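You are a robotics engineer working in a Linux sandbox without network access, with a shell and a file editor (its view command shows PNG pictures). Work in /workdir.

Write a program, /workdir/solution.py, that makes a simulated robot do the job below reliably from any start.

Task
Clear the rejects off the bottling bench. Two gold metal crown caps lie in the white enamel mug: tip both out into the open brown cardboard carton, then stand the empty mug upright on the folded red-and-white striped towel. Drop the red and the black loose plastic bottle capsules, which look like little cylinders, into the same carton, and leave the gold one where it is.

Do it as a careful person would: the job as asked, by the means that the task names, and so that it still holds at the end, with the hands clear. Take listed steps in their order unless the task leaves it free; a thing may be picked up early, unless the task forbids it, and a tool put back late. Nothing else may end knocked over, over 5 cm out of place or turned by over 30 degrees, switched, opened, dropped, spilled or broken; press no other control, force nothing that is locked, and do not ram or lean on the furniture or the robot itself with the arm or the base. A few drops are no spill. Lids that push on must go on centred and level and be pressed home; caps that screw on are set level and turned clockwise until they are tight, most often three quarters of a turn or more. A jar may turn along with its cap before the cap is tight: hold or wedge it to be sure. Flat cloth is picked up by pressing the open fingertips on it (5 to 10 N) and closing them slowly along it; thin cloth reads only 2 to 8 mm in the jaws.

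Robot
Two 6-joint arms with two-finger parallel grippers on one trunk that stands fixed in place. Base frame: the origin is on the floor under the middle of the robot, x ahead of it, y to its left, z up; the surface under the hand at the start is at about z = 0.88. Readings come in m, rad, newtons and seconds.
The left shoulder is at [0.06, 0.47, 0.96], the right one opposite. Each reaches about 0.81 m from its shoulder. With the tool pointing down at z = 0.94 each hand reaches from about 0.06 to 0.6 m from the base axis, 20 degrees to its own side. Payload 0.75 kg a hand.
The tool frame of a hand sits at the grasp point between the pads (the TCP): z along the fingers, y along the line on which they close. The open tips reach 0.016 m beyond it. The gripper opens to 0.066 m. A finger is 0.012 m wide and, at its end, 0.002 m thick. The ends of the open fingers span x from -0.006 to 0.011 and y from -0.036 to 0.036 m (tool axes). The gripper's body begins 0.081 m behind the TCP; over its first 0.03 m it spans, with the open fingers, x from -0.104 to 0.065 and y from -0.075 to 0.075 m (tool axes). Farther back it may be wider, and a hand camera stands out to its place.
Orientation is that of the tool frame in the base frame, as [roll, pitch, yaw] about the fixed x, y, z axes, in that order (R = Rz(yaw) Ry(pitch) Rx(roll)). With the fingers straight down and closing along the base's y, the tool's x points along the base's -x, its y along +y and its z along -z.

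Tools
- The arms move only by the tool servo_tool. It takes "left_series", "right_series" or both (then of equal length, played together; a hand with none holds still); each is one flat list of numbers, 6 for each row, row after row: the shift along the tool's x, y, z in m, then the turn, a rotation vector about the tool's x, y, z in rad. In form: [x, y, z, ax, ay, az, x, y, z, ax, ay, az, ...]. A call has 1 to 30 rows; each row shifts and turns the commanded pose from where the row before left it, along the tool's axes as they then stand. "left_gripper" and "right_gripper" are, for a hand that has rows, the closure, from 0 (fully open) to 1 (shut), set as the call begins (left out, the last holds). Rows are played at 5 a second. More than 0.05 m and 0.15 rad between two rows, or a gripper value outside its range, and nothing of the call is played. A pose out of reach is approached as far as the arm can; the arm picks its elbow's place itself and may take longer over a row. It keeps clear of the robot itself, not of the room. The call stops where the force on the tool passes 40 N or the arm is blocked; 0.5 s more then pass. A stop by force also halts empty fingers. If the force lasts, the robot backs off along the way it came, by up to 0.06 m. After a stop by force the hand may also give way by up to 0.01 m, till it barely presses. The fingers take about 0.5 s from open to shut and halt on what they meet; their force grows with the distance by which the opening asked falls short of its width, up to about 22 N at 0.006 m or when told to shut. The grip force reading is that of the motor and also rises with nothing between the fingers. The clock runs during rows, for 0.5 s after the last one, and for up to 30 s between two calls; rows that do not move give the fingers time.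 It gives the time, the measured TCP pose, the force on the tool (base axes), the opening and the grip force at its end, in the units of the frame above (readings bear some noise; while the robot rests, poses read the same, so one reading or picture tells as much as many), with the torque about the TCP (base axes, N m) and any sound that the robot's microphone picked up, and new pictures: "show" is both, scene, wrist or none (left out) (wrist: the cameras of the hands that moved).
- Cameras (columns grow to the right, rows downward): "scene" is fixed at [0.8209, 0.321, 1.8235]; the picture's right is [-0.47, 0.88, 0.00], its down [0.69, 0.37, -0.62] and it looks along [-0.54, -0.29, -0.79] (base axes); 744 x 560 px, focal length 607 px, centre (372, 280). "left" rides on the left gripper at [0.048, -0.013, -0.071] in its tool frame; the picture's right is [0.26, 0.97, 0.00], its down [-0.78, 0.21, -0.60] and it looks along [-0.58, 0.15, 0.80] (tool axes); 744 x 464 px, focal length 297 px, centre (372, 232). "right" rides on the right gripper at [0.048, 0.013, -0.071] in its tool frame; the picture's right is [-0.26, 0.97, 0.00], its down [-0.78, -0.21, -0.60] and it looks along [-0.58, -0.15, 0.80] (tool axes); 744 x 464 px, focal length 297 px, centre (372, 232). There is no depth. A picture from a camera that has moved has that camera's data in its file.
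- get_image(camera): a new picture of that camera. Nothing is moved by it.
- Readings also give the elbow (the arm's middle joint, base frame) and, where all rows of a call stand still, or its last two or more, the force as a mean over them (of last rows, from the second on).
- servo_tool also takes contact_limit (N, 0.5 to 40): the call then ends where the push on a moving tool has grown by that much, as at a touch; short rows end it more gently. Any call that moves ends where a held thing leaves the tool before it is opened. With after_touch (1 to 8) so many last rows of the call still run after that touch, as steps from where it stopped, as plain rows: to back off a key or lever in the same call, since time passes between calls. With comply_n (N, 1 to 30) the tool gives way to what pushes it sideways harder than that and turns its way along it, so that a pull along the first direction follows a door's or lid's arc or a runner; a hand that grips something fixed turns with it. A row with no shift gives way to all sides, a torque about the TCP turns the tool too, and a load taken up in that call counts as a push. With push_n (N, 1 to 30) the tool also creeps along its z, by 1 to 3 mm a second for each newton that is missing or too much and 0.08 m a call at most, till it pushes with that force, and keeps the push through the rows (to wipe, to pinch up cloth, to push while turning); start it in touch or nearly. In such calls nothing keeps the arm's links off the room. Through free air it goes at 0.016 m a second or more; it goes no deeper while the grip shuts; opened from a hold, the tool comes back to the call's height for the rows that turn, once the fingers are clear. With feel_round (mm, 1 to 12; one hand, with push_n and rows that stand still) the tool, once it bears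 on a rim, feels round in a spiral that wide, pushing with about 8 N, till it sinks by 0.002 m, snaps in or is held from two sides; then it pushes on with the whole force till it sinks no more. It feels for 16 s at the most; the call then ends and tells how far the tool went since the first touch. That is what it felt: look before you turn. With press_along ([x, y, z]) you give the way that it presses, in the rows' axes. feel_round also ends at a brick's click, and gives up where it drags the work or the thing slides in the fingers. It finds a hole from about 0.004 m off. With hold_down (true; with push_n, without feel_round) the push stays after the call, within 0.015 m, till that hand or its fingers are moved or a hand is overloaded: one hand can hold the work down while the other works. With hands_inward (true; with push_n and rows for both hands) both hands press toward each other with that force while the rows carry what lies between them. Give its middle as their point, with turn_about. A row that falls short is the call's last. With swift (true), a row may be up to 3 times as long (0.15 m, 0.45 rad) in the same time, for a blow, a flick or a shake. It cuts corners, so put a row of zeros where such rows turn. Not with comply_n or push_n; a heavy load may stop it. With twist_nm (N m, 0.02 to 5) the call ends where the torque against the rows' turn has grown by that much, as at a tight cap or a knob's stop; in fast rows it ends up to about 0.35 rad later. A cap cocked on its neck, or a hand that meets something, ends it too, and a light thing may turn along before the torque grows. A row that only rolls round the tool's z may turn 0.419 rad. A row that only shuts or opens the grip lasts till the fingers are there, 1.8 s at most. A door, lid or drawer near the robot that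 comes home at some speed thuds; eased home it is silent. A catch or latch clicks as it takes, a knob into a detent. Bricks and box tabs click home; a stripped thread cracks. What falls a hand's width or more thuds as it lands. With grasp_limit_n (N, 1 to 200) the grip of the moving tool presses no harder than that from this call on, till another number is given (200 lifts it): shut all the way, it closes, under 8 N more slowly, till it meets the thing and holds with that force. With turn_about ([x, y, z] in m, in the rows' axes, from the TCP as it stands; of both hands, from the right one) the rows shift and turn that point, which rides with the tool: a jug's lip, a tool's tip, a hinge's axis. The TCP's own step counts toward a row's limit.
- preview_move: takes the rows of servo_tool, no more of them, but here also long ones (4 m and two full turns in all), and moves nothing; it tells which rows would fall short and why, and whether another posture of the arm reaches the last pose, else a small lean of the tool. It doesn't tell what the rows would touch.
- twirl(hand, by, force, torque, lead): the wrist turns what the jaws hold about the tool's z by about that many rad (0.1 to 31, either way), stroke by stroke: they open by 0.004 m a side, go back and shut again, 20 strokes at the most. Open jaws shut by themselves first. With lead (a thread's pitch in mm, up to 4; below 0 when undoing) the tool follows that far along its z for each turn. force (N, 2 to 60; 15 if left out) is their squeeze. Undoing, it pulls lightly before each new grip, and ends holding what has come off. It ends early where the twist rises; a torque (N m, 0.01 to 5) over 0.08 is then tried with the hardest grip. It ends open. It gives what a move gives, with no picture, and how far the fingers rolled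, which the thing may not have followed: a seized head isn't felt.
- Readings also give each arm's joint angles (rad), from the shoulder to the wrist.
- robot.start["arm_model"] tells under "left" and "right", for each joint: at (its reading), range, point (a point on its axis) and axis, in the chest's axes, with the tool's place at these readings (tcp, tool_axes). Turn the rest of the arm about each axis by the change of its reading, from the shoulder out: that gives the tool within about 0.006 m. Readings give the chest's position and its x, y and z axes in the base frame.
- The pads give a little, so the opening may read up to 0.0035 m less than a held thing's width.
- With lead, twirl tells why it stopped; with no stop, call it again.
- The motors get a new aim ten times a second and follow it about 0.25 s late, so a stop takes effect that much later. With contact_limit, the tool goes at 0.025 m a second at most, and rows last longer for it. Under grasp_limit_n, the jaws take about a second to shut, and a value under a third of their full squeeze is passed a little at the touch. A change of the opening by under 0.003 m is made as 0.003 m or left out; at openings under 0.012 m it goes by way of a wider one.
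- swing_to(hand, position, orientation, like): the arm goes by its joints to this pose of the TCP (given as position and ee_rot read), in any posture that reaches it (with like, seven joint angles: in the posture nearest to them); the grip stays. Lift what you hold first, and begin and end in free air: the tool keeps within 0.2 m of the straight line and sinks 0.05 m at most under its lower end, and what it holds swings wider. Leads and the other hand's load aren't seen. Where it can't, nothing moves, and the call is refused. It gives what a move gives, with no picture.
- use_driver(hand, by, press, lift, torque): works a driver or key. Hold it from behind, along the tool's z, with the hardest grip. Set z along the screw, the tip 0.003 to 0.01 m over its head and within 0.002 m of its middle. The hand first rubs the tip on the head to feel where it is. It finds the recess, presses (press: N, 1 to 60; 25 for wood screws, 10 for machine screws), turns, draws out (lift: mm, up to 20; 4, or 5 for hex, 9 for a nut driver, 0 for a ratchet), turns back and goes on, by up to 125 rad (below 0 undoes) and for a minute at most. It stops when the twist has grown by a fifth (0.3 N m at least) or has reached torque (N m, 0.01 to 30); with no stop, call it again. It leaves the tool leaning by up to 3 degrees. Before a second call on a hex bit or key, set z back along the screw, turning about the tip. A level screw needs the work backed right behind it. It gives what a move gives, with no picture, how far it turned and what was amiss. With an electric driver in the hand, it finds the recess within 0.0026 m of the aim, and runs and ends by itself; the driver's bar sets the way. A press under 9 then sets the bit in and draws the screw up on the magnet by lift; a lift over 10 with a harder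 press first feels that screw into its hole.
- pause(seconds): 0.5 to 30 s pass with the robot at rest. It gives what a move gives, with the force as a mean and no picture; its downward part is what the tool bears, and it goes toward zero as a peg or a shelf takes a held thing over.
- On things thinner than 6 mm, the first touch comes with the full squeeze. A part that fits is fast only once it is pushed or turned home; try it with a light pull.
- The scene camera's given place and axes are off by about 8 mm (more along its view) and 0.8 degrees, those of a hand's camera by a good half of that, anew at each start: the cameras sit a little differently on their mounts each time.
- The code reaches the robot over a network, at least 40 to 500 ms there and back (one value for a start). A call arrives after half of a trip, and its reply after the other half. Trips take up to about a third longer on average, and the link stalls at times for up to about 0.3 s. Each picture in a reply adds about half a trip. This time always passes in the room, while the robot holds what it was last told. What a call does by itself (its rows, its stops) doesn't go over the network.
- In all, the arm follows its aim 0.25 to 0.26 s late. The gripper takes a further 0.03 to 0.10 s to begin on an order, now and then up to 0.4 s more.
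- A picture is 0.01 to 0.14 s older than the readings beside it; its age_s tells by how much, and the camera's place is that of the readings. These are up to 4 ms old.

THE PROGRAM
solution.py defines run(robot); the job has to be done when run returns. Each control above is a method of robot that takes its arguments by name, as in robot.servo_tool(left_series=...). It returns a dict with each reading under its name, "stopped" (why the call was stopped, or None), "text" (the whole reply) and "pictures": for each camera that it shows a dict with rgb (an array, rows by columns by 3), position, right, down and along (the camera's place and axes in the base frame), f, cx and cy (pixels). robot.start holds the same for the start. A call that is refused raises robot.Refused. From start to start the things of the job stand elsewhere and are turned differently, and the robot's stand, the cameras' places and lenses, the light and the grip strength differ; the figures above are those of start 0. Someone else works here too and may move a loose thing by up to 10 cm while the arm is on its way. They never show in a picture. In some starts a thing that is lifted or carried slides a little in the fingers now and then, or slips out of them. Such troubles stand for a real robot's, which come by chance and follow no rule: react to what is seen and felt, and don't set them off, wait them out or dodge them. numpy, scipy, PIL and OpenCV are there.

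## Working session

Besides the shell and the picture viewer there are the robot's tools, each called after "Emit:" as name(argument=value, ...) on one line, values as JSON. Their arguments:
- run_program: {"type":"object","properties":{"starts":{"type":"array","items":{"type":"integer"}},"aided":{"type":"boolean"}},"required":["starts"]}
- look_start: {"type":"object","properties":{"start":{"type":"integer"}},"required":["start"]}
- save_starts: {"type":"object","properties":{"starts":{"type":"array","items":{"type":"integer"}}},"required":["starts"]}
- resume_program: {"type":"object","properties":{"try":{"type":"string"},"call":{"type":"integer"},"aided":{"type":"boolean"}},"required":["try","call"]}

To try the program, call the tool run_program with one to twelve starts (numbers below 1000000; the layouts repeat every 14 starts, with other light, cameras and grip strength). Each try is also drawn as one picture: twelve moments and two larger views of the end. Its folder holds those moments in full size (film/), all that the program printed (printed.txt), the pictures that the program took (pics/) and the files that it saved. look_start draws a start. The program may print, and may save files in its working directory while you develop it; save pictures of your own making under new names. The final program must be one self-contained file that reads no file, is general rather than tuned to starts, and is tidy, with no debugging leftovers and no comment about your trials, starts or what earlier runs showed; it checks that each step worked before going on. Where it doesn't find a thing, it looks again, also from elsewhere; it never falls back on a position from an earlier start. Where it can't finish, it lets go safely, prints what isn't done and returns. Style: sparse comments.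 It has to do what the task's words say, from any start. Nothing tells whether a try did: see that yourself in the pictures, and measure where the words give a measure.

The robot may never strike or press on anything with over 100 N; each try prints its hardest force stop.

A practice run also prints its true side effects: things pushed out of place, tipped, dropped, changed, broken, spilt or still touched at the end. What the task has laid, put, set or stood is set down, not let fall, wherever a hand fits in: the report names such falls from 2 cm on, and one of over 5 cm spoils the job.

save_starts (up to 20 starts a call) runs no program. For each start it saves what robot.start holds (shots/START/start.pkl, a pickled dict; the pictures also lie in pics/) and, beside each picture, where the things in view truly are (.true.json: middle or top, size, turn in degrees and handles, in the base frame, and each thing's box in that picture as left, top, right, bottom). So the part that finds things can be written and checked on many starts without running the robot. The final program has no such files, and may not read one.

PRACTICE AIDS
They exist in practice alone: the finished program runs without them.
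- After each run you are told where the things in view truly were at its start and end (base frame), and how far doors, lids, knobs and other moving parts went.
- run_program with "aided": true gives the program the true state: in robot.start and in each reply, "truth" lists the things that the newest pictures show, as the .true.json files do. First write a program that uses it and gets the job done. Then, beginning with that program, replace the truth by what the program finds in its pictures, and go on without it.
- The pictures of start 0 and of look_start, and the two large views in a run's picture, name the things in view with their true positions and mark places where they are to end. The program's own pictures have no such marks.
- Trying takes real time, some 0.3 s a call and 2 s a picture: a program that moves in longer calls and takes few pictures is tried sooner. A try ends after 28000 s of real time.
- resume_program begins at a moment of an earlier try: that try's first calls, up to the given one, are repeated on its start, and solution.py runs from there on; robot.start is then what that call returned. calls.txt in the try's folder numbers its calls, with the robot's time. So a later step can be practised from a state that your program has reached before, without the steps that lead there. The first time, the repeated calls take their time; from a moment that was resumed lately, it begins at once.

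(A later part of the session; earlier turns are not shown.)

View /tmp/a.png

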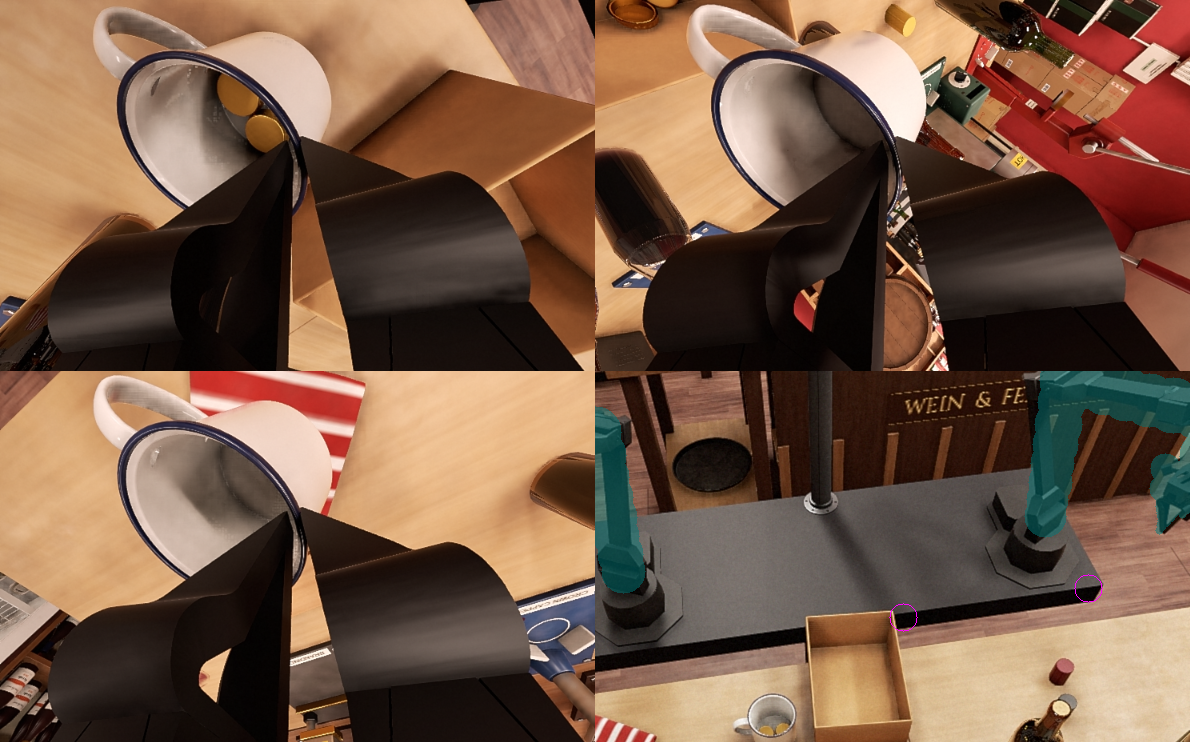

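```bash
cd /workdir; ls dev; wc -l dev/p*.py; cat dev/p1_head.py dev/p2_vis.py
```

```text
audit.py
base0.py
build.sh
chk.py
data.py
dbg.py
e1.py
e2.py
ed.py
f1.py
f2.py
f3.py
jumps.py
lib.py
p1_head.py
p2_vis.py
p2_wfit.py
p3_kin.py
p4_arm.py
p5_room.py
p6_job.py
runs.py
show.py
t_b2.py
t_bot.py
t_bs.py
t_c1.py
t_c2.py
t_c3.py
t_c4.py
t_cap.py
t_cap2.py
t_cap3.py
t_cb.py
t_close.py
t_col.py
t_cs.py
t_d.py
t_fing.py
t_h.py
t_lay.py
t_m.py
t_mv.py
t_ov.py
t_plan.py
t_plate.py
t_plate2.py
t_plate3.py
t_plate4.py
t_scene.py
t_tip.py
t_tw.py
t_tw2.py
  100 dev/p1_head.py
  344 dev/p2_vis.py
  169 dev/p2_wfit.py
   97 dev/p3_kin.py
   90 dev/p4_arm.py
  162 dev/p5_room.py
  370 dev/p6_job.py
 1332 total
"""Clear the rejects off the bottling bench.

The right hand tips the mug out over the carton and stands it on the towel; the left hand
drops the red and the black capsule into the carton. Things are found roughly with the
scene camera and then measured against the fingers with the hand cameras.
"""
from collections import namedtuple
from contextlib import suppress
from itertools import chain, product

import cv2
import numpy as np
from scipy import ndimage
from scipy.optimize import least_squares
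from scipy.spatial.transform import Rotation

BENCH, BENCH_EDGE = 0.88, 0.2
MUG_RADIUS, MUG_HEIGHT = 0.0425, 0.079
CARTON_HALF, CARTON_TOP = np.array([0.12, 0.085]), BENCH + 0.11
TOWEL_HALF, TOWEL_TOP = 0.079, BENCH + 0.017
CAPSULE_RADIUS, CAPSULE_HEIGHT = 0.0175, 0.05
CAP_RADIUS = 0.016
# Outlines of the bottles as (height, radius).
BOTTLES = (
    np.array([[0, 0.0375], [0.185, 0.0375], [0.23, 0.016], [0.30, 0.015]]),
    np.array([[0, 0.031], [0.125, 0.031], [0.185, 0.015], [0.23, 0.013]]),
)
# The robot's base plate (x, y and z limits) and the corners of a shut finger (tool frame).
PLATE = ((-0.240, 0.176), (-0.601, 0.601), (0.834,))
FINGER = np.array([[8, 0.5, 16], [-2, 0.5, 16], [4, 2, 16], [25, 2, -50], [-16.5, 3, -50], [22, 30, -50],
                   [-20, 25, -50], [25, 2, -85], [-25, 2, -85], [22, 45, -85], [-25, 45, -85]]) / 1000
FULL_OPENING, SHUT = 0.066, 0.0012
# Where the middles of the mug's rim and of a capsule are held, in the tool frame.
RIM_IN_HAND, CAPSULE_IN_HAND = np.array([0.003, -0.04, -0.016]), np.array([0.003, 0, 0.006])
RIM_OPENING = 0.046
# How far beyond the mug's lip the caps land.
THROW = 0.045
# Parts of the bench (x and y limits) that each hand works on, that both reach, and where bottles matter.
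LEFT_AREA, RIGHT_AREA = (0.22, 0.68, -0.2, 0.66), (0.22, 0.68, -0.72, 0.2)
CARTON_AREA, BOTTLE_AREA = (0.24, 0.66, -0.3, 0.4), (0.3, 0.76, -0.45, 0.75)
UP = np.array([0.0, 0.0, 1.0])
rad = np.radians
norm = np.linalg.norm

Box = namedtuple("Box", "xy yaw score")
Bottle = namedtuple("Bottle", "xy outline")
Capsule = namedtuple("Capsule", "middle axis score")
Mug = namedtuple("Mug", "rim axis handle")
Post = namedtuple("Post", "xy radius top")


def at(xy, z):
    xy = np.asarray(xy, float)[..., :2]
    return np.concatenate([xy, np.broadcast_to(z, xy.shape[:-1])[..., None]], -1)


def heading(angle):
    return np.stack([np.cos(angle), np.sin(angle), np.zeros_like(angle)], -1)


def wrap(angle):
    return (angle + np.pi) % (2 * np.pi) - np.pi


def turn(angle):
    c, s = np.cos(angle), np.sin(angle)
    return np.array([[c, -s, 0], [s, c, 0], [0, 0, 1.0]])


def depth_inside(box, half, xy):
    """How far inside a box's outline these places lie; negative outside it."""
    beyond = np.abs((xy[..., :2] - box.xy) @ turn(box.yaw)[:2, :2]) - half
    return -norm(np.maximum(beyond, 0), axis=-1) - np.minimum(beyond.max(-1), 0)


def around(xy, reach):
    return xy[0] - reach, xy[0] + reach, xy[1] - reach, xy[1] + reach


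def grid(area, step):
    xs, ys = np.arange(area[0], area[1], step), np.arange(area[2], area[3], step)
    return np.stack(np.meshgrid(xs, ys, indexing="ij"), -1)


def peaks(score, size, count):
    top = np.argwhere(score == ndimage.maximum_filter(score, size))
    return [tuple(i) for i in top[np.argsort(-score[tuple(top.T)])[:count]]]


def ramp(value, low, high):
    return np.clip((value - low) / (high - low), 0, 1)


def circle(middle, radius, axis=UP, count=32):
    u = np.cross(axis, [0.6, 0.0, 0.8] if abs(axis[2]) > 0.95 else UP)
    u /= norm(u)
    t = np.arange(count)[:, None] * 2 * np.pi / count
    return middle + radius * (np.cos(t) * u + np.sin(t) * np.cross(axis, u))


class View:
    """A picture with its camera; colours are logarithms relative to the bench top's."""

    def __init__(self, picture, bench_colour=None):
        self.origin = np.array(picture["position"], float)
        self.axes = np.array([picture[k] for k in ("right", "down", "along")], float)
        self.f, self.middle = picture["f"], np.array([picture["cx"], picture["cy"]]) - 0.5
        rgb = cv2.GaussianBlur(np.asarray(picture["rgb"], np.float32), (0, 0), 0.7)
        self.close = self.origin[2] < BENCH + 0.5
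        self.free = np.ones(rgb.shape[:2], np.float32)
        if bench_colour is None:
            top = at(grid((0.25, 0.7, -0.7, 0.7), 0.01), BENCH)
            seen = self.pick(rgb, top)[self.pick(self.free, top) > 0.99]
            bench_colour = np.median(seen[seen[:, 1] >= 0.7 * np.percentile(seen[:, 1], 85)], axis=0)
        self.bench_colour = bench_colour
        self.colour = np.log((rgb / bench_colour + 0.06) / 1.06).astype(np.float32)
        r, g, b = cv2.split(self.colour)
        self.light, self.red, self.blue = g, r - g, b - g

    def project(self, points):
        q = (points - self.origin) @ self.axes.T
        return np.where(q[..., 2:] > 0.005, q[..., :2] / np.maximum(q[..., 2:], 0.005) * self.f + self.middle, -1e4)

    def ray(self, pixel):
        return np.append((np.asarray(pixel) - self.middle) / self.f, 1) @ self.axes

    def depth(self, point):
        return (point - self.origin) @ self.axes[2]

    @staticmethod
    def sample(image, pixels):
        flat = pixels.reshape(-1, 2).astype(np.float32)
        rows = np.pad(flat, ((0, -len(flat) % 1024), (0, 0))).reshape(-1, 1024, 2)
        values = cv2.remap(image, rows, None, cv2.INTER_LINEAR, borderMode=cv2.BORDER_CONSTANT)
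        return values.reshape(-1, *image.shape[2:])[:len(flat)].reshape(pixels.shape[:-1] + image.shape[2:])

    def pick(self, image, points):
        return self.sample(image, self.project(points))

    def cover(self, points):
        mask = np.zeros(self.free.shape, np.uint8)
        pixels = self.project(points[self.depth(points) > 0.005])
        if len(pixels) > 2:
            cv2.fillConvexPoly(mask, cv2.convexHull(np.round(pixels).astype(np.int32)), 1)
        return mask > 0

    def hide(self, points):
        self.free[self.cover(points)] = 0

    def hide_balls(self, middles, radii):
        for pixel, depth, radius in zip(self.project(middles), self.depth(middles), radii):
            if depth > 0.2:
                cv2.circle(self.free, (int(pixel[0]), int(pixel[1])), int(1.1 * self.f * radius / depth) + 1, 0, -1)

    def mean(self, image, points, unseen=0.0):
        """Mean over the last axis of points, of what is in sight; with the share in sight."""
        pixels = self.project(points)
        weight = self.sample(self.free, pixels)
        total = (self.sample(image, pixels) * weight).sum(-1)
        share = weight.mean(-1)
        return (total / weight.shape[-1] + unseen * 0.02) / (share + 0.02), share


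def enamel(view):
    return np.float32(ramp(view.blue, 0.0, 0.1) * ramp(view.light, -1.0, -0.7) * ramp(view.red, 0.14, 0.04))


def find_mug(view, area):
    """The dark ring of the rim around a white inside: (middle of the rim, score)."""
    step, pad = 0.002, 28
    places = grid(np.add(area, np.array([-1, 1, -1, 1]) * pad * step), step)
    spokes = heading(np.arange(40) * np.pi / 20)[:, :2]
    white = enamel(view)
    best = None, 0.0

    def moved(image, offset):
        i, j = np.round(offset / step).astype(int) + pad
        return image[i:i + image.shape[0] - 2 * pad, j:j + image.shape[1] - 2 * pad]

    for rise in (-0.016, -0.008, 0, 0.008, 0.016) if view.close else (0,):
        plane = at(places, (BENCH + TOWEL_TOP) / 2 + MUG_HEIGHT + rise)
        free, shade, pale = (view.pick(image, plane) for image in (view.free, view.colour, white))
        darkest, lightest = ndimage.minimum_filter(shade[..., 0], 3), ndimage.maximum_filter(shade[..., 0], 2)
        ring = inside = seen = 0
        for spoke in spokes:
            rim, weight = moved(darkest, spoke * MUG_RADIUS), moved(free, spoke * MUG_RADIUS)
            inner, outer = (ramp(moved(lightest, spoke * (MUG_RADIUS + d)) - rim, 0.04, 0.5 if view.close else 0.22)
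                            for d in (-0.005, 0.006))
            ring = ring + weight * inner * (0.4 + 0.6 * outer)
            inside = inside + weight * moved(pale, spoke * (MUG_RADIUS - 0.009))
            seen = seen + weight
        score = ring * inside / np.maximum(seen, 0.6 * len(spokes)) ** 2
        index = np.unravel_index(score.argmax(), score.shape)
        if score[index] > best[1]:
            best = moved(plane, np.zeros(2))[index], float(score[index])
    return best


def mug_points(rim, radius=MUG_RADIUS + 0.002):
    return np.concatenate([circle(rim - depth * UP, radius) for depth in (0, MUG_HEIGHT)])


def find_handle(view, rim):
    """The direction in which white enamel sticks out of the mug, or might do so unseen."""
    spokes = heading(rad(np.arange(0, 360, 5)))
    wall = np.median(view.pick(view.blue, circle(rim, MUG_RADIUS - 0.006)))
    white = np.float32(enamel(view) * ramp(view.blue, 0.4 * wall, 0.8 * wall) * ~view.cover(mug_points(rim)))
    score = view.mean(white, rim - 0.008 * UP + spokes[:, None] * np.linspace(0.05, 0.07, 6)[:, None], 0.3)[0]
    score -= 0.4 * (np.roll(score, 5) + np.roll(score, -5))
    return spokes[ndimage.uniform_filter1d(score, 3, mode="wrap").argmax()]


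def gold_share(view, rim):
    """How much of the mug's mouth, seen from above, shows gold."""
    mouth = view.cover(circle(rim, MUG_RADIUS - 0.004)) & (view.free > 0)
    white = np.percentile(view.blue[mouth], 75)
    return float(((view.blue < white - 0.25) & (view.light > -1.3))[mouth].mean())


def box_points(box, half, top):
    corners = box.xy + (np.array([[1, 1], [1, -1], [-1, -1], [-1, 1]]) * half) @ turn(box.yaw)[:2, :2].T
    return np.concatenate([at(corners, BENCH), at(corners, top)])


def box_edges(xy, yaw, half, count):
    """Points along the four sides of a rectangle, and their outward normals."""
    t = np.linspace(-0.92, 0.92, count)
    one = np.ones(count)
    local = np.concatenate([np.c_[one, t], np.c_[-one, t], np.c_[t, one], np.c_[t, -one]]) * half
    normal = np.repeat([[1, 0], [-1, 0], [0, 1], [0, -1]], count, axis=0)
    spin = turn(yaw)[:2, :2]
    return xy + local @ spin.T, normal @ spin.T


def carton_score(view, xy, yaw):
    """How well the rim, the foot and the colour of a carton at these places fit the picture."""
    offset, normal = box_edges(np.zeros(2), yaw, CARTON_HALF - 0.001, 16)
    points = xy[..., None, :] + offset

    def step(z, a, b):
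        first, second = (view.pick(view.colour, at(points + normal * d, z)) for d in (a, b))
        return first - second

    facing = ((view.origin[:2] - points) * normal).sum(-1) > 0.1
    inner, outer = step(CARTON_TOP, 0, -0.005), step(CARTON_TOP, 0, 0.005)
    line = ramp(np.minimum(inner[..., 1], np.where(facing, outer[..., 1], 1)), 0, 0.2)
    border = ramp(norm(inner - outer, axis=-1), 0.04, 0.35)
    rim = np.where(facing, 0.7 * line + 0.3 * border, 0.4 * line + 0.6 * border)
    foot = ramp(step(BENCH, 0.005, -0.005)[..., 2], 0.03, 0.35)
    weights = [view.pick(view.free, at(points, CARTON_TOP)), 0.6 * facing * view.pick(view.free, at(points, BENCH))]
    edges = ((rim * weights[0] + foot * weights[1]).sum(-1) + 2) / ((weights[0] + weights[1]).sum(-1) + 10)
    inside = np.concatenate([offset * 0.92, offset[::2] * 0.6])
    brown = ramp(view.blue, 0.0, -0.08) * ramp(view.light, -1.8, -1.4) * ramp(view.red, 0.7, 0.5)
    return edges * ramp(view.mean(brown, at(xy[..., None, :] + inside, CARTON_TOP), 0.3)[0], 0.1, 0.75)


def find_carton(view, area):
    middle = np.array([area[0] + area[1], area[2] + area[3]]) / 2
    reach = np.hypot(area[1] - area[0], area[3] - area[2]) / 2 + 0.13
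    local = grid(around((0, 0), reach), 0.003)
    brown = ramp(view.blue, 0.0, -0.08) * ramp(view.light, -1.8, -1.4)
    a, b = np.round(CARTON_HALF / 0.003).astype(int)
    guesses = []
    for yaw in rad(np.arange(0, 180, 3)):
        places = middle + local @ turn(yaw)[:2, :2].T
        pixels = view.project(at(places, CARTON_TOP))
        colour, free = view.sample(view.colour, pixels), view.sample(view.free, pixels)
        score = 0
        for axis, (across, along) in enumerate(((a, b), (b, a))):
            edge = ramp(norm(np.diff(colour, axis=axis, prepend=0), axis=-1), 0.03, 0.25) * free + 0.35 * (1 - free)
            edge = ndimage.uniform_filter1d(ndimage.maximum_filter1d(edge, 2, axis), 2 * along, 1 - axis)
            score = score + np.roll(edge, across, axis) + np.roll(edge, -across, axis)
        filled = ndimage.uniform_filter(view.sample(brown, pixels) * free + 0.5 * (1 - free), (2 * a, 2 * b))
        inside = (places > area[::2]).all(-1) & (places < area[1::2]).all(-1)
        score = score * ramp(filled, 0.1, 0.6) * inside
        guesses += [(score[i], places[i], yaw) for i in peaks(score, 7, 2)]
    guesses.sort(key=lambda guess: -guess[0])
    best = Box(middle, 0.0, 0.0)
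    for _, xy, yaw in guesses[:8]:
        for spread, span in ((0.003, 1.5), (0.001, 0.5)):
            places = xy + grid(around((0, 0), 2 * spread + 1e-6), spread).reshape(-1, 2)
            yaws = yaw + rad([-span, 0, span])
            scores = np.array([carton_score(view, places, y) for y in yaws])
            i, j = np.unravel_index(scores.argmax(), scores.shape)
            xy, yaw = places[j], yaws[i]
        if scores[i, j] > best.score:
            best = Box(xy, yaw, float(scores[i, j]))
    return best


def find_caps(view, carton):
    """The places of the gold discs on the carton's floor."""
    floor = at(grid(around(carton.xy, 0.17), 0.002), BENCH + 0.006)
    spokes, score = heading(np.arange(24) * np.pi / 12), 0
    for radius in CAP_RADIUS + np.array([-0.001, 0.001]):
        inner, rim, outer, beyond = (view.pick(view.blue, floor[..., None, :] + spokes * (radius + d))
                                     for d in (-0.003, -0.001, 0.003, 0.006))
        step = np.maximum(np.abs(inner - outer), np.abs(rim - outer)) - np.abs(outer - beyond)
        score = np.maximum(score, ramp(step, 0.02, 0.12).mean(-1))
    score *= (depth_inside(carton, CARTON_HALF, floor) > -0.025) * (view.pick(view.free, floor) > 0.99)
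    score = ndimage.gaussian_filter(score, 0.7)
    print("~caps", [round(float(score[index]), 2) for index in peaks(score, 21, 4)])
    return [floor[index] for index in peaks(score, 21, 2) if score[index] > 0.7]


def towel_signs(view, places):
    """+1 where the view shows striped cloth at these places, -1 where it shows bare bench."""
    plane = at(places, TOWEL_TOP)
    free, light = view.pick(view.free, plane) > 0.99, view.pick(view.light, plane)
    red = (view.pick(view.red, plane) > 0.45) & (view.pick(view.blue, plane) > 0.0) & (light > -2) & free
    red = ndimage.binary_opening(red, np.ones((2, 2)))
    disc = cv2.getStructuringElement(cv2.MORPH_ELLIPSE, (13, 13))
    cloth = cv2.morphologyEx(red.astype(np.uint8), cv2.MORPH_CLOSE, disc) > 0
    white = (view.pick(view.blue, plane) > 0.1) & (light > -0.3)
    bare = ~cloth & ~white & (light > -0.8) & (view.pick(view.red, plane) < 0.2)
    return (cloth.astype(np.float32) - ndimage.binary_erosion(bare, iterations=5 if view.close else 1)) * free


def find_towel(view, area):
    """The square that best holds the stripes; its score is the share of it that was seen."""
    middle = np.array([area[0] + area[1], area[2] + area[3]]) / 2
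    reach = np.hypot(area[1] - area[0], area[3] - area[2]) / 2 + 0.12
    local = grid(around((0, 0), reach), 0.002)
    signs = towel_signs(view, middle + local)
    best = Box(middle, 0.0, 0.0)
    for yaw in rad(np.arange(0, 90, 3)):
        offsets = local @ turn(yaw)[:2, :2].T
        turned = view.sample(signs, (offsets[..., ::-1] + reach) / 0.002)
        places = middle + offsets
        inside = (places > area[::2]).all(-1) & (places < area[1::2]).all(-1)
        score = ndimage.uniform_filter(turned, round(TOWEL_HALF / 0.001)) * inside
        if score.max() > best.score:
            best = Box(places[score > score.max() - 0.004].mean(0), yaw, float(score.max()))
    return best


def capsule_signs(view, colour):
    """Where the picture has the colour of the capsule's lit top, and of any part of it."""
    if colour == "gold":
        return [np.float32(ramp(view.blue, -0.2, -0.35) * ramp(view.red, 0.25, 0.15))] * 2
    if colour == "red":
        top, side = ramp(view.red, 0.14, 0.28), ramp(view.red, 0.5, 0.65)
    else:
        top = ramp(view.light, -0.1, -0.3) * ramp(view.red, 0.14, 0.05)
        side = ramp(view.light, -1.0, -1.5) * ramp(view.red, 0.6, 0.45)
    top = top * ramp(view.blue, 0.0, 0.1)
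    return np.float32(top), np.float32(np.maximum(top, side))


def resting(xy, axis):
    """The middle of a capsule that stands or lies here."""
    return at(xy, BENCH + (CAPSULE_HEIGHT / 2 if axis[2] else CAPSULE_RADIUS))


def capsule_points(middle, axis, grow=0.0, count=24):
    ends = [middle + axis * side * (CAPSULE_HEIGHT / 2 + grow) for side in (-1, 1)]
    return np.concatenate([circle(end, CAPSULE_RADIUS + grow, axis, count) for end in ends])


def slide_capsule(view, signs, middle, axis, reach):
    """Slides the capsule's silhouette across the picture: (ray to the best place, score)."""
    body, wide = (view.cover(capsule_points(middle, axis, grow)) for grow in (0, 0.008))
    if not body.any():
        return view.ray(view.project(middle)), 0.0
    margin = int(reach * view.f / view.depth(middle)) + 1
    rows, columns = ndimage.find_objects(wide.astype(np.uint8))[0]
    window = slice(rows.start, rows.stop + 2 * margin), slice(columns.start, columns.stop + 2 * margin)
    free, sign = (np.pad(image, margin)[window] for image in (view.free, signs))
    shares = []
    for mask in (body, wide & ~body):
        kernel = np.float32(mask[rows, columns] / max(mask.sum(), 1))
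        seen = cv2.matchTemplate(free, kernel, cv2.TM_CCORR)
        shares.append(cv2.matchTemplate(sign * free, kernel, cv2.TM_CCORR) / np.maximum(seen, 0.7))
    _, score, _, corner = cv2.minMaxLoc(shares[0] - shares[1])
    return view.ray(view.project(middle) + corner - margin), score


def find_capsules(view, colour, area):
    """Patches of this colour that are the shape of a capsule, standing or lying, best first."""
    top, signs = capsule_signs(view, colour)
    places = at(grid(area, 0.004), BENCH + 0.02)
    core = view.mean(signs, places[..., None, :] + circle(0, 0.009, view.axes[2], 8))[0]
    halo = view.mean(signs, places[..., None, :] + circle(0, 0.042, view.axes[2], 16), 0.5)[0]
    rough = ndimage.uniform_filter(core - halo, 3)
    found = []
    for index in (index for index in peaks(rough, 11, 5) if rough[index] > 0.15):
        options = []
        for axis in [UP, *heading(rad(np.arange(0, 180, 15)))]:
            middle = resting(places[index], axis)
            ray, score = slide_capsule(view, signs, middle, axis, 0.02)
            options.append(Capsule(view.origin + ray * (middle[2] - view.origin[2]) / ray[2], axis, score + 0.06 * axis[2]))
        best = max(options, key=lambda capsule: capsule.score)
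        if not view.close:
            body = view.cover(capsule_points(best.middle, best.axis)) & (view.free > 0)
            best = best._replace(score=best.score * ramp(top[body].sum() / max(body.sum(), 1), 0.02, 0.15))
        if all(norm(best.middle - other.middle) > 0.02 for other in found):
            found.append(best)
    return sorted(found, key=lambda capsule: -capsule.score)[:3]


def bottle_points(bottle, grow=0.0):
    return np.concatenate([circle(at(bottle.xy, BENCH + h), r + grow, count=12) for h, r in bottle.outline])


def bottle_scores(view, glass, places, outline):
    """Long, dark, brownish bodies with an edge on both sides and a foot on the bare bench."""
    body, radius = outline[1]
    heights = np.linspace(0, body, 10)[:, None] * UP
    core, seen = view.mean(glass, places[..., None, :] + heights)
    likely, score = (core > 0.55) & (seen > 0.3), np.zeros(core.shape)
    if not likely.any():
        return score
    feet = places[likely][:, None, :]
    facing = np.arctan2(view.origin[1] - feet[..., 1], view.origin[0] - feet[..., 0])
    arc = np.linspace(-1.2, 1.2, 10)
    parts = []
    for angle, lift in ((arc, 0), (np.pi / 2, heights), (-np.pi / 2, heights), (np.pi + arc, body * UP)):
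        inner, outer = (feet + lift + heading(facing + angle) * (radius + d) for d in (-0.006, 0.005))
        seen = view.pick(view.free, outer)
        edge = ramp(view.pick(view.light, outer) - view.pick(view.light, inner), 0.04, 0.25)
        if angle is arc:
            edge *= ramp(view.pick(view.light, outer), -0.6, -0.35)
        parts.append((edge * seen + 0.45 * (1 - seen)).mean(-1))
    foot, left, right, shoulder = parts
    score[likely] = core[likely] * np.sqrt(foot) * (left + right + np.minimum(left, right) + shoulder) / 4
    return score * np.sqrt(radius / BOTTLES[1][0, 1])


def find_bottles(view):
    """The bottles, which are then hidden in the view."""
    glass = np.float32(ramp(view.light, -0.08, -0.4) * ramp(view.blue, 0.2, 0.05))
    places, bottles = at(grid(BOTTLE_AREA, 0.004), BENCH), []
    while len(bottles) < 7:
        scores = np.array([bottle_scores(view, glass, places, outline) for outline in BOTTLES])
        for bottle in bottles:
            scores *= norm(places[..., :2] - bottle.xy, axis=-1) > 0.06
        kind, i, j = np.unravel_index(scores.argmax(), scores.shape)
        if scores[kind, i, j] < 0.4:
            break
        bottles.append(Bottle(places[i, j, :2], BOTTLES[kind]))
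        view.hide(bottle_points(bottles[-1], -0.003))
    return bottles
```

```bash
cd /workdir; cat dev/p2_wfit.py dev/p3_kin.py dev/p4_arm.py
```

```text
def fit_edges(view, shape, guess, spread, reaches, search):
    """Adjusts the parameters of a convex shape till its silhouette lies on what search finds
    along the normals. Returns them with the share of the visible silhouette that fits."""
    params, share = np.array(guess, float), 0.0
    for reach in reaches:
        corners = view.project(shape(params))
        if (corners == -1e4).any():
            return params, 0.0
        first = cv2.convexHull(np.float32(corners), returnPoints=False).ravel()
        second = np.roll(first, -1)
        sides = corners[second] - corners[first]
        ends = np.append(0, np.cumsum(norm(sides, axis=1)))
        position = np.interp((np.arange(120) + 0.5) * ends[-1] / 120, ends, np.arange(len(ends)))
        side, blend = position.astype(int), position[:, None] % 1

        def silhouette(values):
            points = shape(values)
            return view.project(points[first[side]] * (1 - blend) + points[second[side]] * blend)

        pixels = silhouette(params)
        normals = sides[side][:, ::-1] * [1, -1] / norm(sides[side], axis=1)[:, None]
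        normals *= np.sign(((pixels - pixels.mean(0)) * normals).sum(1))[:, None]
        steps = np.arange(-np.ceil(reach), np.ceil(reach) + 0.1, 0.5)
        probes = pixels[:, None] + normals[:, None] * steps[:, None]
        response = search(probes, normals[:, None]) * (view.sample(view.free, probes) > 0.99)
        best = (response * (1 - 0.4 * (steps / steps[-1]) ** 2)).argmax(1)
        visible = view.sample(view.free, pixels) > 0.99
        weight = ramp(response[np.arange(len(best)), best], 0.2, 1.0) * visible
        edges, start = probes[np.arange(len(best)), best], params

        def misses(values):
            return ((silhouette(values) - edges) * normals).sum(1)

        soft = max(reach / 4, 1.0)
        params = start + spread * least_squares(
            lambda x: np.append(weight * misses(start + x * spread) / soft, 0.5 * ((start - guess) / spread + x)),
            np.zeros(len(guess)), loss="cauchy").x
        share = float((weight * (np.abs(misses(params)) < max(reach / 2, 1.5))).sum() / max(visible.sum(), 60))
    return params, share


def rising_edge(view, image, width, height):
    return lambda probes, normals: (view.sample(image, probes + normals * width)
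                                    - view.sample(image, probes - normals * width)) / height


def true_scene_camera(view):
    """The scene camera's place and axes, corrected by the outline of the robot's own base plate."""
    corners = np.array(np.meshgrid(*PLATE)).reshape(3, -1).T - view.origin

    def moved(values):
        return view.origin + values[:3] + Rotation.from_rotvec(values[3:]).apply(corners)

    plate = ramp(ndimage.gaussian_filter(view.blue - view.red, 1), 0.08, 0.24) * ramp(view.light, -2.4, -1.8)
    search = rising_edge(view, np.float32(1 - plate), 2.5, 0.7)
    values, share = fit_edges(view, moved, np.zeros(6), np.repeat([0.007, rad(0.7)], 3), (26, 14, 7, 4), search)
    if share < 0.35:
        values = np.zeros(6)
    back = Rotation.from_rotvec(-values[3:])
    return view.origin - back.apply(values[:3]), back.apply(view.axes)


def fit_rim(view, middle, axis=UP, spread=(0.01, 0.01, 0.01, 0.02, 0.02)):
    """The mug's rim, measured closely: (middle, axis, share of the visible rim that fits)."""
    scale = view.f / view.depth(middle)
    width = 0.003 * scale
    shade = cv2.GaussianBlur(view.colour[..., 0], (0, 0), max(0.0008 * scale, 0.5))
    ring = circle(0, MUG_RADIUS, axis, 64)

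    def tilt(values):
        return Rotation.from_rotvec([*values[3:], 0])

    def search(probes, normals):
        inner, on, outer = (view.sample(shade, probes + normals * width * k) for k in (-1, 0, 1))
        return np.minimum(inner - on, 2 * (outer - on) + 0.2) / 0.5

    values, share = fit_edges(view, lambda values: values[:3] + tilt(values).apply(ring), np.pad(middle, (0, 2)),
                              np.array(spread), np.array([0.01, 0.006, 0.004, 0.003]) * scale, search)
    return values[:3], tilt(values).apply(axis), share


def measure_mug(view, xy, reach):
    """The middle of the rim of a mug that stands near this place; None if there is none."""
    rim, score = find_mug(view, around(xy, reach))
    if score < 0.4:
        return None
    rim, _, share = fit_rim(view, rim)
    print("~mug", rim, round(score, 2), round(share, 2), view.origin)
    return rim if share > 0.55 else None


def track_mug(view, rim, reach):
    if reach > 0.02:
        return measure_mug(view, rim, reach)
    rim, _, share = fit_rim(view, rim)
    print("~mug", rim, round(share, 2), view.origin)
    return rim if share > 0.45 else None


def fit_pinched_rim(view, middle, axis):
    """The same in the tool frame, for a mug that can only slide and swivel between the pads."""
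    middle, swivel = np.array([middle[0], RIM_IN_HAND[1], middle[2]]), np.arctan2(axis[0], -axis[2])
    fits = [fit_rim(view, middle, np.array([np.sin(angle), 0, -np.cos(angle)]), (0.003, 0.0005, 0.004, 0.004, 0.08))
            for angle in swivel + np.array([0, -0.3, 0.3])]
    return fits[np.argmax([fit[2] for fit in fits] - np.array([0, 0.08, 0.08]))]


def fit_capsule(view, capsule):
    """The capsule, measured closely; its score is the share of the silhouette that fits."""
    scale, lying = view.f / view.depth(capsule.middle), capsule.axis[2] < 0.5
    points = capsule_points(0, capsule.axis)

    def shape(values):
        return values[:3] + Rotation.from_rotvec(values[3:]).apply(points)

    search = rising_edge(view, np.exp(view.light), max(0.0008 * scale, 1.2), 0.15)
    spread = np.array([0.01, 0.01, 0.01, 0.07, 0.07, 0.3 if lying else 0.01])
    values, share = fit_edges(view, shape, np.pad(capsule.middle, (0, 3)), spread,
                              np.array([0.008, 0.005, 0.003, 0.002]) * scale, search)
    return Capsule(values[:3], turn(values[5]) @ capsule.axis, share)


def measure_capsules(view, colour, xy, reach):
    """The capsules of this colour near this place whose size shows them to rest on the bench."""
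    area = np.clip(around(xy, reach), np.repeat(LEFT_AREA[::2], 2), np.repeat(LEFT_AREA[1::2], 2))
    for rough in find_capsules(view, colour, area):
        if rough.score > 0.45:
            capsule = fit_capsule(view, rough)
            print("~" + colour, rough.middle, rough.axis, round(rough.score, 2), capsule.middle, round(capsule.score, 2))
            if capsule.score > 0.75 and abs(capsule.middle[2] - rough.middle[2]) < 0.028:
                yield capsule


def track_capsule(view, colour, middle, axis, reach):
    """The middle of a capsule that is expected close before the camera; None if it isn't there."""
    ray, score = slide_capsule(view, capsule_signs(view, colour)[1], middle, axis, reach)
    capsule = Capsule(view.origin + ray * view.depth(middle), axis, score)
    for _ in range(2):
        capsule = fit_capsule(view, capsule)
    print("~track", middle, capsule.middle, round(score, 2), round(capsule.score, 2))
    return capsule.middle if score > 0.35 and capsule.score > 0.55 else None


def finger_points(opening, side):
    return (FINGER + [0, opening / 2, 0]) * [1, side, 1]


def mount_error(view, position, axes, opening):
    """How far a hand camera sits from its given place, from where it sees the fingertips."""
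    dark = np.float32(ramp(view.colour[..., 0], -0.6, -1.3))
    fingers = [position + finger_points(opening, side) @ axes.T for side in (-1, 1)]
    tips, error = np.array([finger[0] for finger in fingers]), np.zeros(3)
    for reach in (50, 15, 6):
        seen, fits = [], []
        for finger, pixel in zip(fingers, view.project(tips - error)):
            u, v = np.round(pixel).astype(int)
            if not 30 + reach < min(u, v, dark.shape[1] - u, dark.shape[0] - v):
                return None
            model = np.float32(view.cover(finger - error)[v - 25:v + 26, u - 25:u + 26])
            window = dark[v - 25 - reach:v + 26 + reach, u - 25 - reach:u + 26 + reach]
            _, fit, _, corner = cv2.minMaxLoc(cv2.matchTemplate(window, model, cv2.TM_CCOEFF_NORMED))
            seen.append(pixel + corner - reach)
            fits.append(fit)
        result = least_squares(lambda e: (view.project(tips - e) - seen).ravel(), error, x_scale=0.001)
        error = result.x
    good = min(fits) > 0.8 and np.abs(result.fun).max() < 3 and norm(error) < 0.025
    return axes.T @ error if good else None


def hand_balls(opening):
    """The hand as balls (x, y, z, radius) in the tool frame."""
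    finger = ((0.011, 0.002, 0.006), (0.0, 0.003, 0.008), (-0.014, 0.005, 0.011), (-0.03, 0.008, 0.015),
              (-0.048, 0.013, 0.02), (-0.068, 0.018, 0.025))
    balls = [(0.002, side * (opening / 2 + y), z, r) for side in (-1, 1) for z, y, r in finger]
    balls += [(x, y, -0.102, 0.021) for y in np.linspace(-0.085, 0.085, 7) for x in (-0.01, 0.01)]
    balls += [(-0.085, 0, -0.112, 0.033), (-0.045, 0, -0.115, 0.024), (0.052, 0, -0.078, 0.024)]
    balls += [(0, 0, -0.13, 0.04), (0, 0, -0.165, 0.04), (0, 0, -0.2, 0.042)]
    return np.array(balls)


def shifted(pose, shift):
    return pose + np.pad(shift, (0, 3))


class Linkage:
    """An arm's geometry. A pose is (x, y, z, lean outward, lean to the left, roll): the angles
    count from a tool that points straight down, in the vertical plane through the shoulder."""

    def __init__(self, start, side):
        model = start["arm_model"][side]
        points = np.array(model["point"]) + start["chest position"]
        self.shoulder = points[1]
        upper = points[3] - points[1]
        self.upper, self.fore = norm(upper), norm(points[5] - points[3])
        self.hand = norm(np.array(model["tcp"]) - model["point"][5])
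        self.most_slope = np.arctan2(upper[0], upper[2]) + model["range"][1][1] - model["at"][1]
        self.most_bend = model["range"][5][1]

    def bearing(self, point):
        return np.arctan2(point[..., 1] - self.shoulder[1], point[..., 0] - self.shoulder[0])

    def frames(self, poses):
        swing = Rotation.from_rotvec(poses[..., [4, 3, 3]] * [1, -1, 0])
        down = Rotation.from_rotvec([0, np.pi, 0]) * Rotation.from_rotvec(poses[..., 5:] * UP)
        return (Rotation.from_rotvec(self.bearing(poses)[..., None] * UP) * swing * down).as_matrix()

    def pose_of(self, position, frame):
        tip = turn(-self.bearing(position)) @ frame[:, 2]
        pose = np.r_[position, np.arctan2(norm(tip[:2]), -tip[2]) * tip[:2] / max(norm(tip[:2]), 1e-9), 0]
        rest = self.frames(pose).T @ frame
        pose[5] = np.arctan2(rest[1, 0], rest[0, 0])
        return pose

    def bringing(self, point, target, lean=0.0, roll=0.0, slew=0.0):
        """The pose that brings a point of the tool frame to the target, leaning slew off the plane."""
        pose = np.r_[target, lean * np.cos(slew), lean * np.sin(slew), roll - slew]
        for _ in range(3):
            pose[:3] = target - self.frames(pose) @ point
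        return pose

    def joints(self, position, frame):
        wrist = position - frame[..., 2] * self.hand
        line = wrist - self.shoulder
        length = norm(line, axis=-1, keepdims=True)
        along = (length ** 2 + self.upper ** 2 - self.fore ** 2) / (2 * length)
        lift = UP - line * line[..., 2:] / length ** 2
        lift *= np.sqrt(np.maximum(self.upper ** 2 - along ** 2, 0)) / norm(lift, axis=-1, keepdims=True)
        return self.shoulder + line * along / length + lift, wrist

    def reaches(self, poses):
        frames = self.frames(poses)
        elbow, wrist = self.joints(poses[..., :3], frames)
        out = heading(self.bearing(poses))
        slope = np.arctan2(((elbow - self.shoulder) * out).sum(-1), elbow[..., 2] - self.shoulder[2])
        bend = np.arccos(np.clip(((wrist - elbow) * frames[..., 2]).sum(-1) / self.fore, -1, 1))
        return ((norm(wrist - self.shoulder, axis=-1) < self.upper + self.fore - 0.022)
                & (((wrist - self.shoulder) * out).sum(-1) > 0.08) & (slope < self.most_slope - 0.08)
                & (bend < self.most_bend - 0.1) & ((bend > 0.5) | (np.abs(poses[..., 4]) < 0.02)))

    def raised(self, pose, height, pull):
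        """The pose lifted to this height and drawn towards the shoulder, leaning as reach requires."""
        pose = shifted(pose, max(height - pose[2], 0) * UP - pull * heading(self.bearing(pose)))
        options = pose + np.outer(np.arange(0, max(0.9 - pose[3], 0.01), 0.08), np.eye(6)[3])
        reached = self.reaches(options)
        return options[reached.argmax()] if reached.any() else self.drawn_in(options[-1])

    def drawn_in(self, pose):
        """The pose drawn towards the shoulder as far as reach requires."""
        options = pose - np.outer(np.arange(0, 0.25, 0.005), np.pad(heading(self.bearing(pose)), (0, 3)))
        return options[self.reaches(options).argmax()]

    def path(self, poses, pace=1.0):
        steps = [poses[0][None]]
        for first, second in zip(poses, poses[1:]):
            angle = norm(second[3:] - first[3:]) + abs(self.bearing(second) - self.bearing(first))
            count = int(max(norm(second[:3] - first[:3]) / 0.03, angle / 0.09) / pace) + 1
            steps.append(np.linspace(first, second, count + 1)[1:])
        return np.concatenate(steps)

    def balls(self, position, frame, tool):
        elbow, wrist = self.joints(position, frame)
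        links = np.concatenate([np.linspace(wrist, elbow, 8, axis=-2), np.linspace(elbow, self.shoulder, 8, axis=-2)], -2)
        middles = np.concatenate([position[..., None, :] + tool[:, :3] @ frame.swapaxes(-1, -2), links], -2)
        return middles, np.append(tool[:, 3], np.full(16, 0.042))


class Trouble(Exception):
    """A step didn't work out."""


class Arm(Linkage):
    """One arm with its camera. The soft joints trail their command by what trim makes up for."""

    def __init__(self, robot, side):
        super().__init__(robot.start, side)
        self.robot, self.side = robot, side
        self.held, self.picked_at, self.load = None, None, np.zeros((0, 4))
        self.mount_errors, self.bench_colour = [], None
        self.read(robot.start)
        self.take_over()
        self.camera = self.in_tool_frame(self.view(robot.start["pictures"][side]))
        self.bench_colour = self.camera.bench_colour

    def read(self, reply):
        self.position = np.array(reply[self.side + "_position"])
        self.frame = Rotation.from_euler("xyz", reply[self.side + "_ee_rot"]).as_matrix()
        self.opening = reply[self.side + "_opening"]
        self.push = reply.get(self.side + "_mean force", reply[self.side + "_ft_force"])[2]

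    def take_over(self):
        self.pose, self.trim = self.pose_of(self.position, self.frame), np.zeros(3)
        self.command = self.pose.copy()

    def tool(self, opening=None):
        return np.concatenate([hand_balls(self.opening if opening is None else opening), self.load])

    def move(self, *poses, pace=1.0, rest=0, opening=None, **options):
        steps = self.path([self.command, *(shifted(pose, self.trim) for pose in poses)], pace)
        frames = self.frames(steps)
        back = frames[:-1].swapaxes(1, 2)
        rows = [np.r_[frame @ shift, Rotation.from_matrix(frame @ following).as_rotvec()]
                for frame, shift, following in zip(back, np.diff(steps[:, :3], axis=0), frames[1:])]
        rows += [np.zeros(6)] * rest
        if opening is not None:
            options[self.side + "_gripper"] = float(1 - opening / FULL_OPENING)
        for first in range(0, len(rows), 30):
            options[self.side + "_series"] = np.ravel(rows[first:first + 30]).tolist()
            try:
                reply = self.robot.servo_tool(**options)
            except self.robot.Refused as refusal:
                self.take_over()
                raise Trouble(f"a move was refused ({refusal})") from refusal
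            self.read(reply)
            if reply["stopped"] or "out of reach" in reply["text"]:
                self.take_over()
                raise Trouble(f"the {self.side} arm was stopped ({reply['stopped'] or 'out of reach'})")
        self.command = steps[-1]
        if poses:
            self.pose = poses[-1].copy()

    def settle(self, within=0.0025):
        for _ in range(4):
            error = self.pose[:3] - self.position
            if norm(error) < within:
                break
            self.trim = np.clip(self.trim + error, -0.04, 0.04)
            self.move(self.pose, rest=1)

    def grip(self, opening, force=200):
        self.move(rest=6, opening=opening, grasp_limit_n=force)

    def holds(self, least=SHUT):
        """Whether the fingers, given time to shut, still have something between them."""
        self.move(rest=3, opening=0.0)
        return self.opening > least

    def look(self):
        return self.view(self.robot.get_image(camera=self.side)["pictures"][self.side])

    def in_tool_frame(self, view):
        view.origin, view.axes = (view.origin - self.position) @ self.frame, view.axes @ self.frame
        return view

    def view(self, picture):
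        if self.opening > 0.055:
            error = mount_error(View(picture, self.bench_colour), self.position, self.frame, self.opening)
            if error is not None:
                self.mount_errors.append(error)
        view = View(picture, self.bench_colour)
        if self.mount_errors:
            view.origin += self.frame @ np.median(self.mount_errors, axis=0)
        for side in (-1, 1):
            view.hide(self.position + finger_points(self.opening, side) @ self.frame.T)
        return view
```

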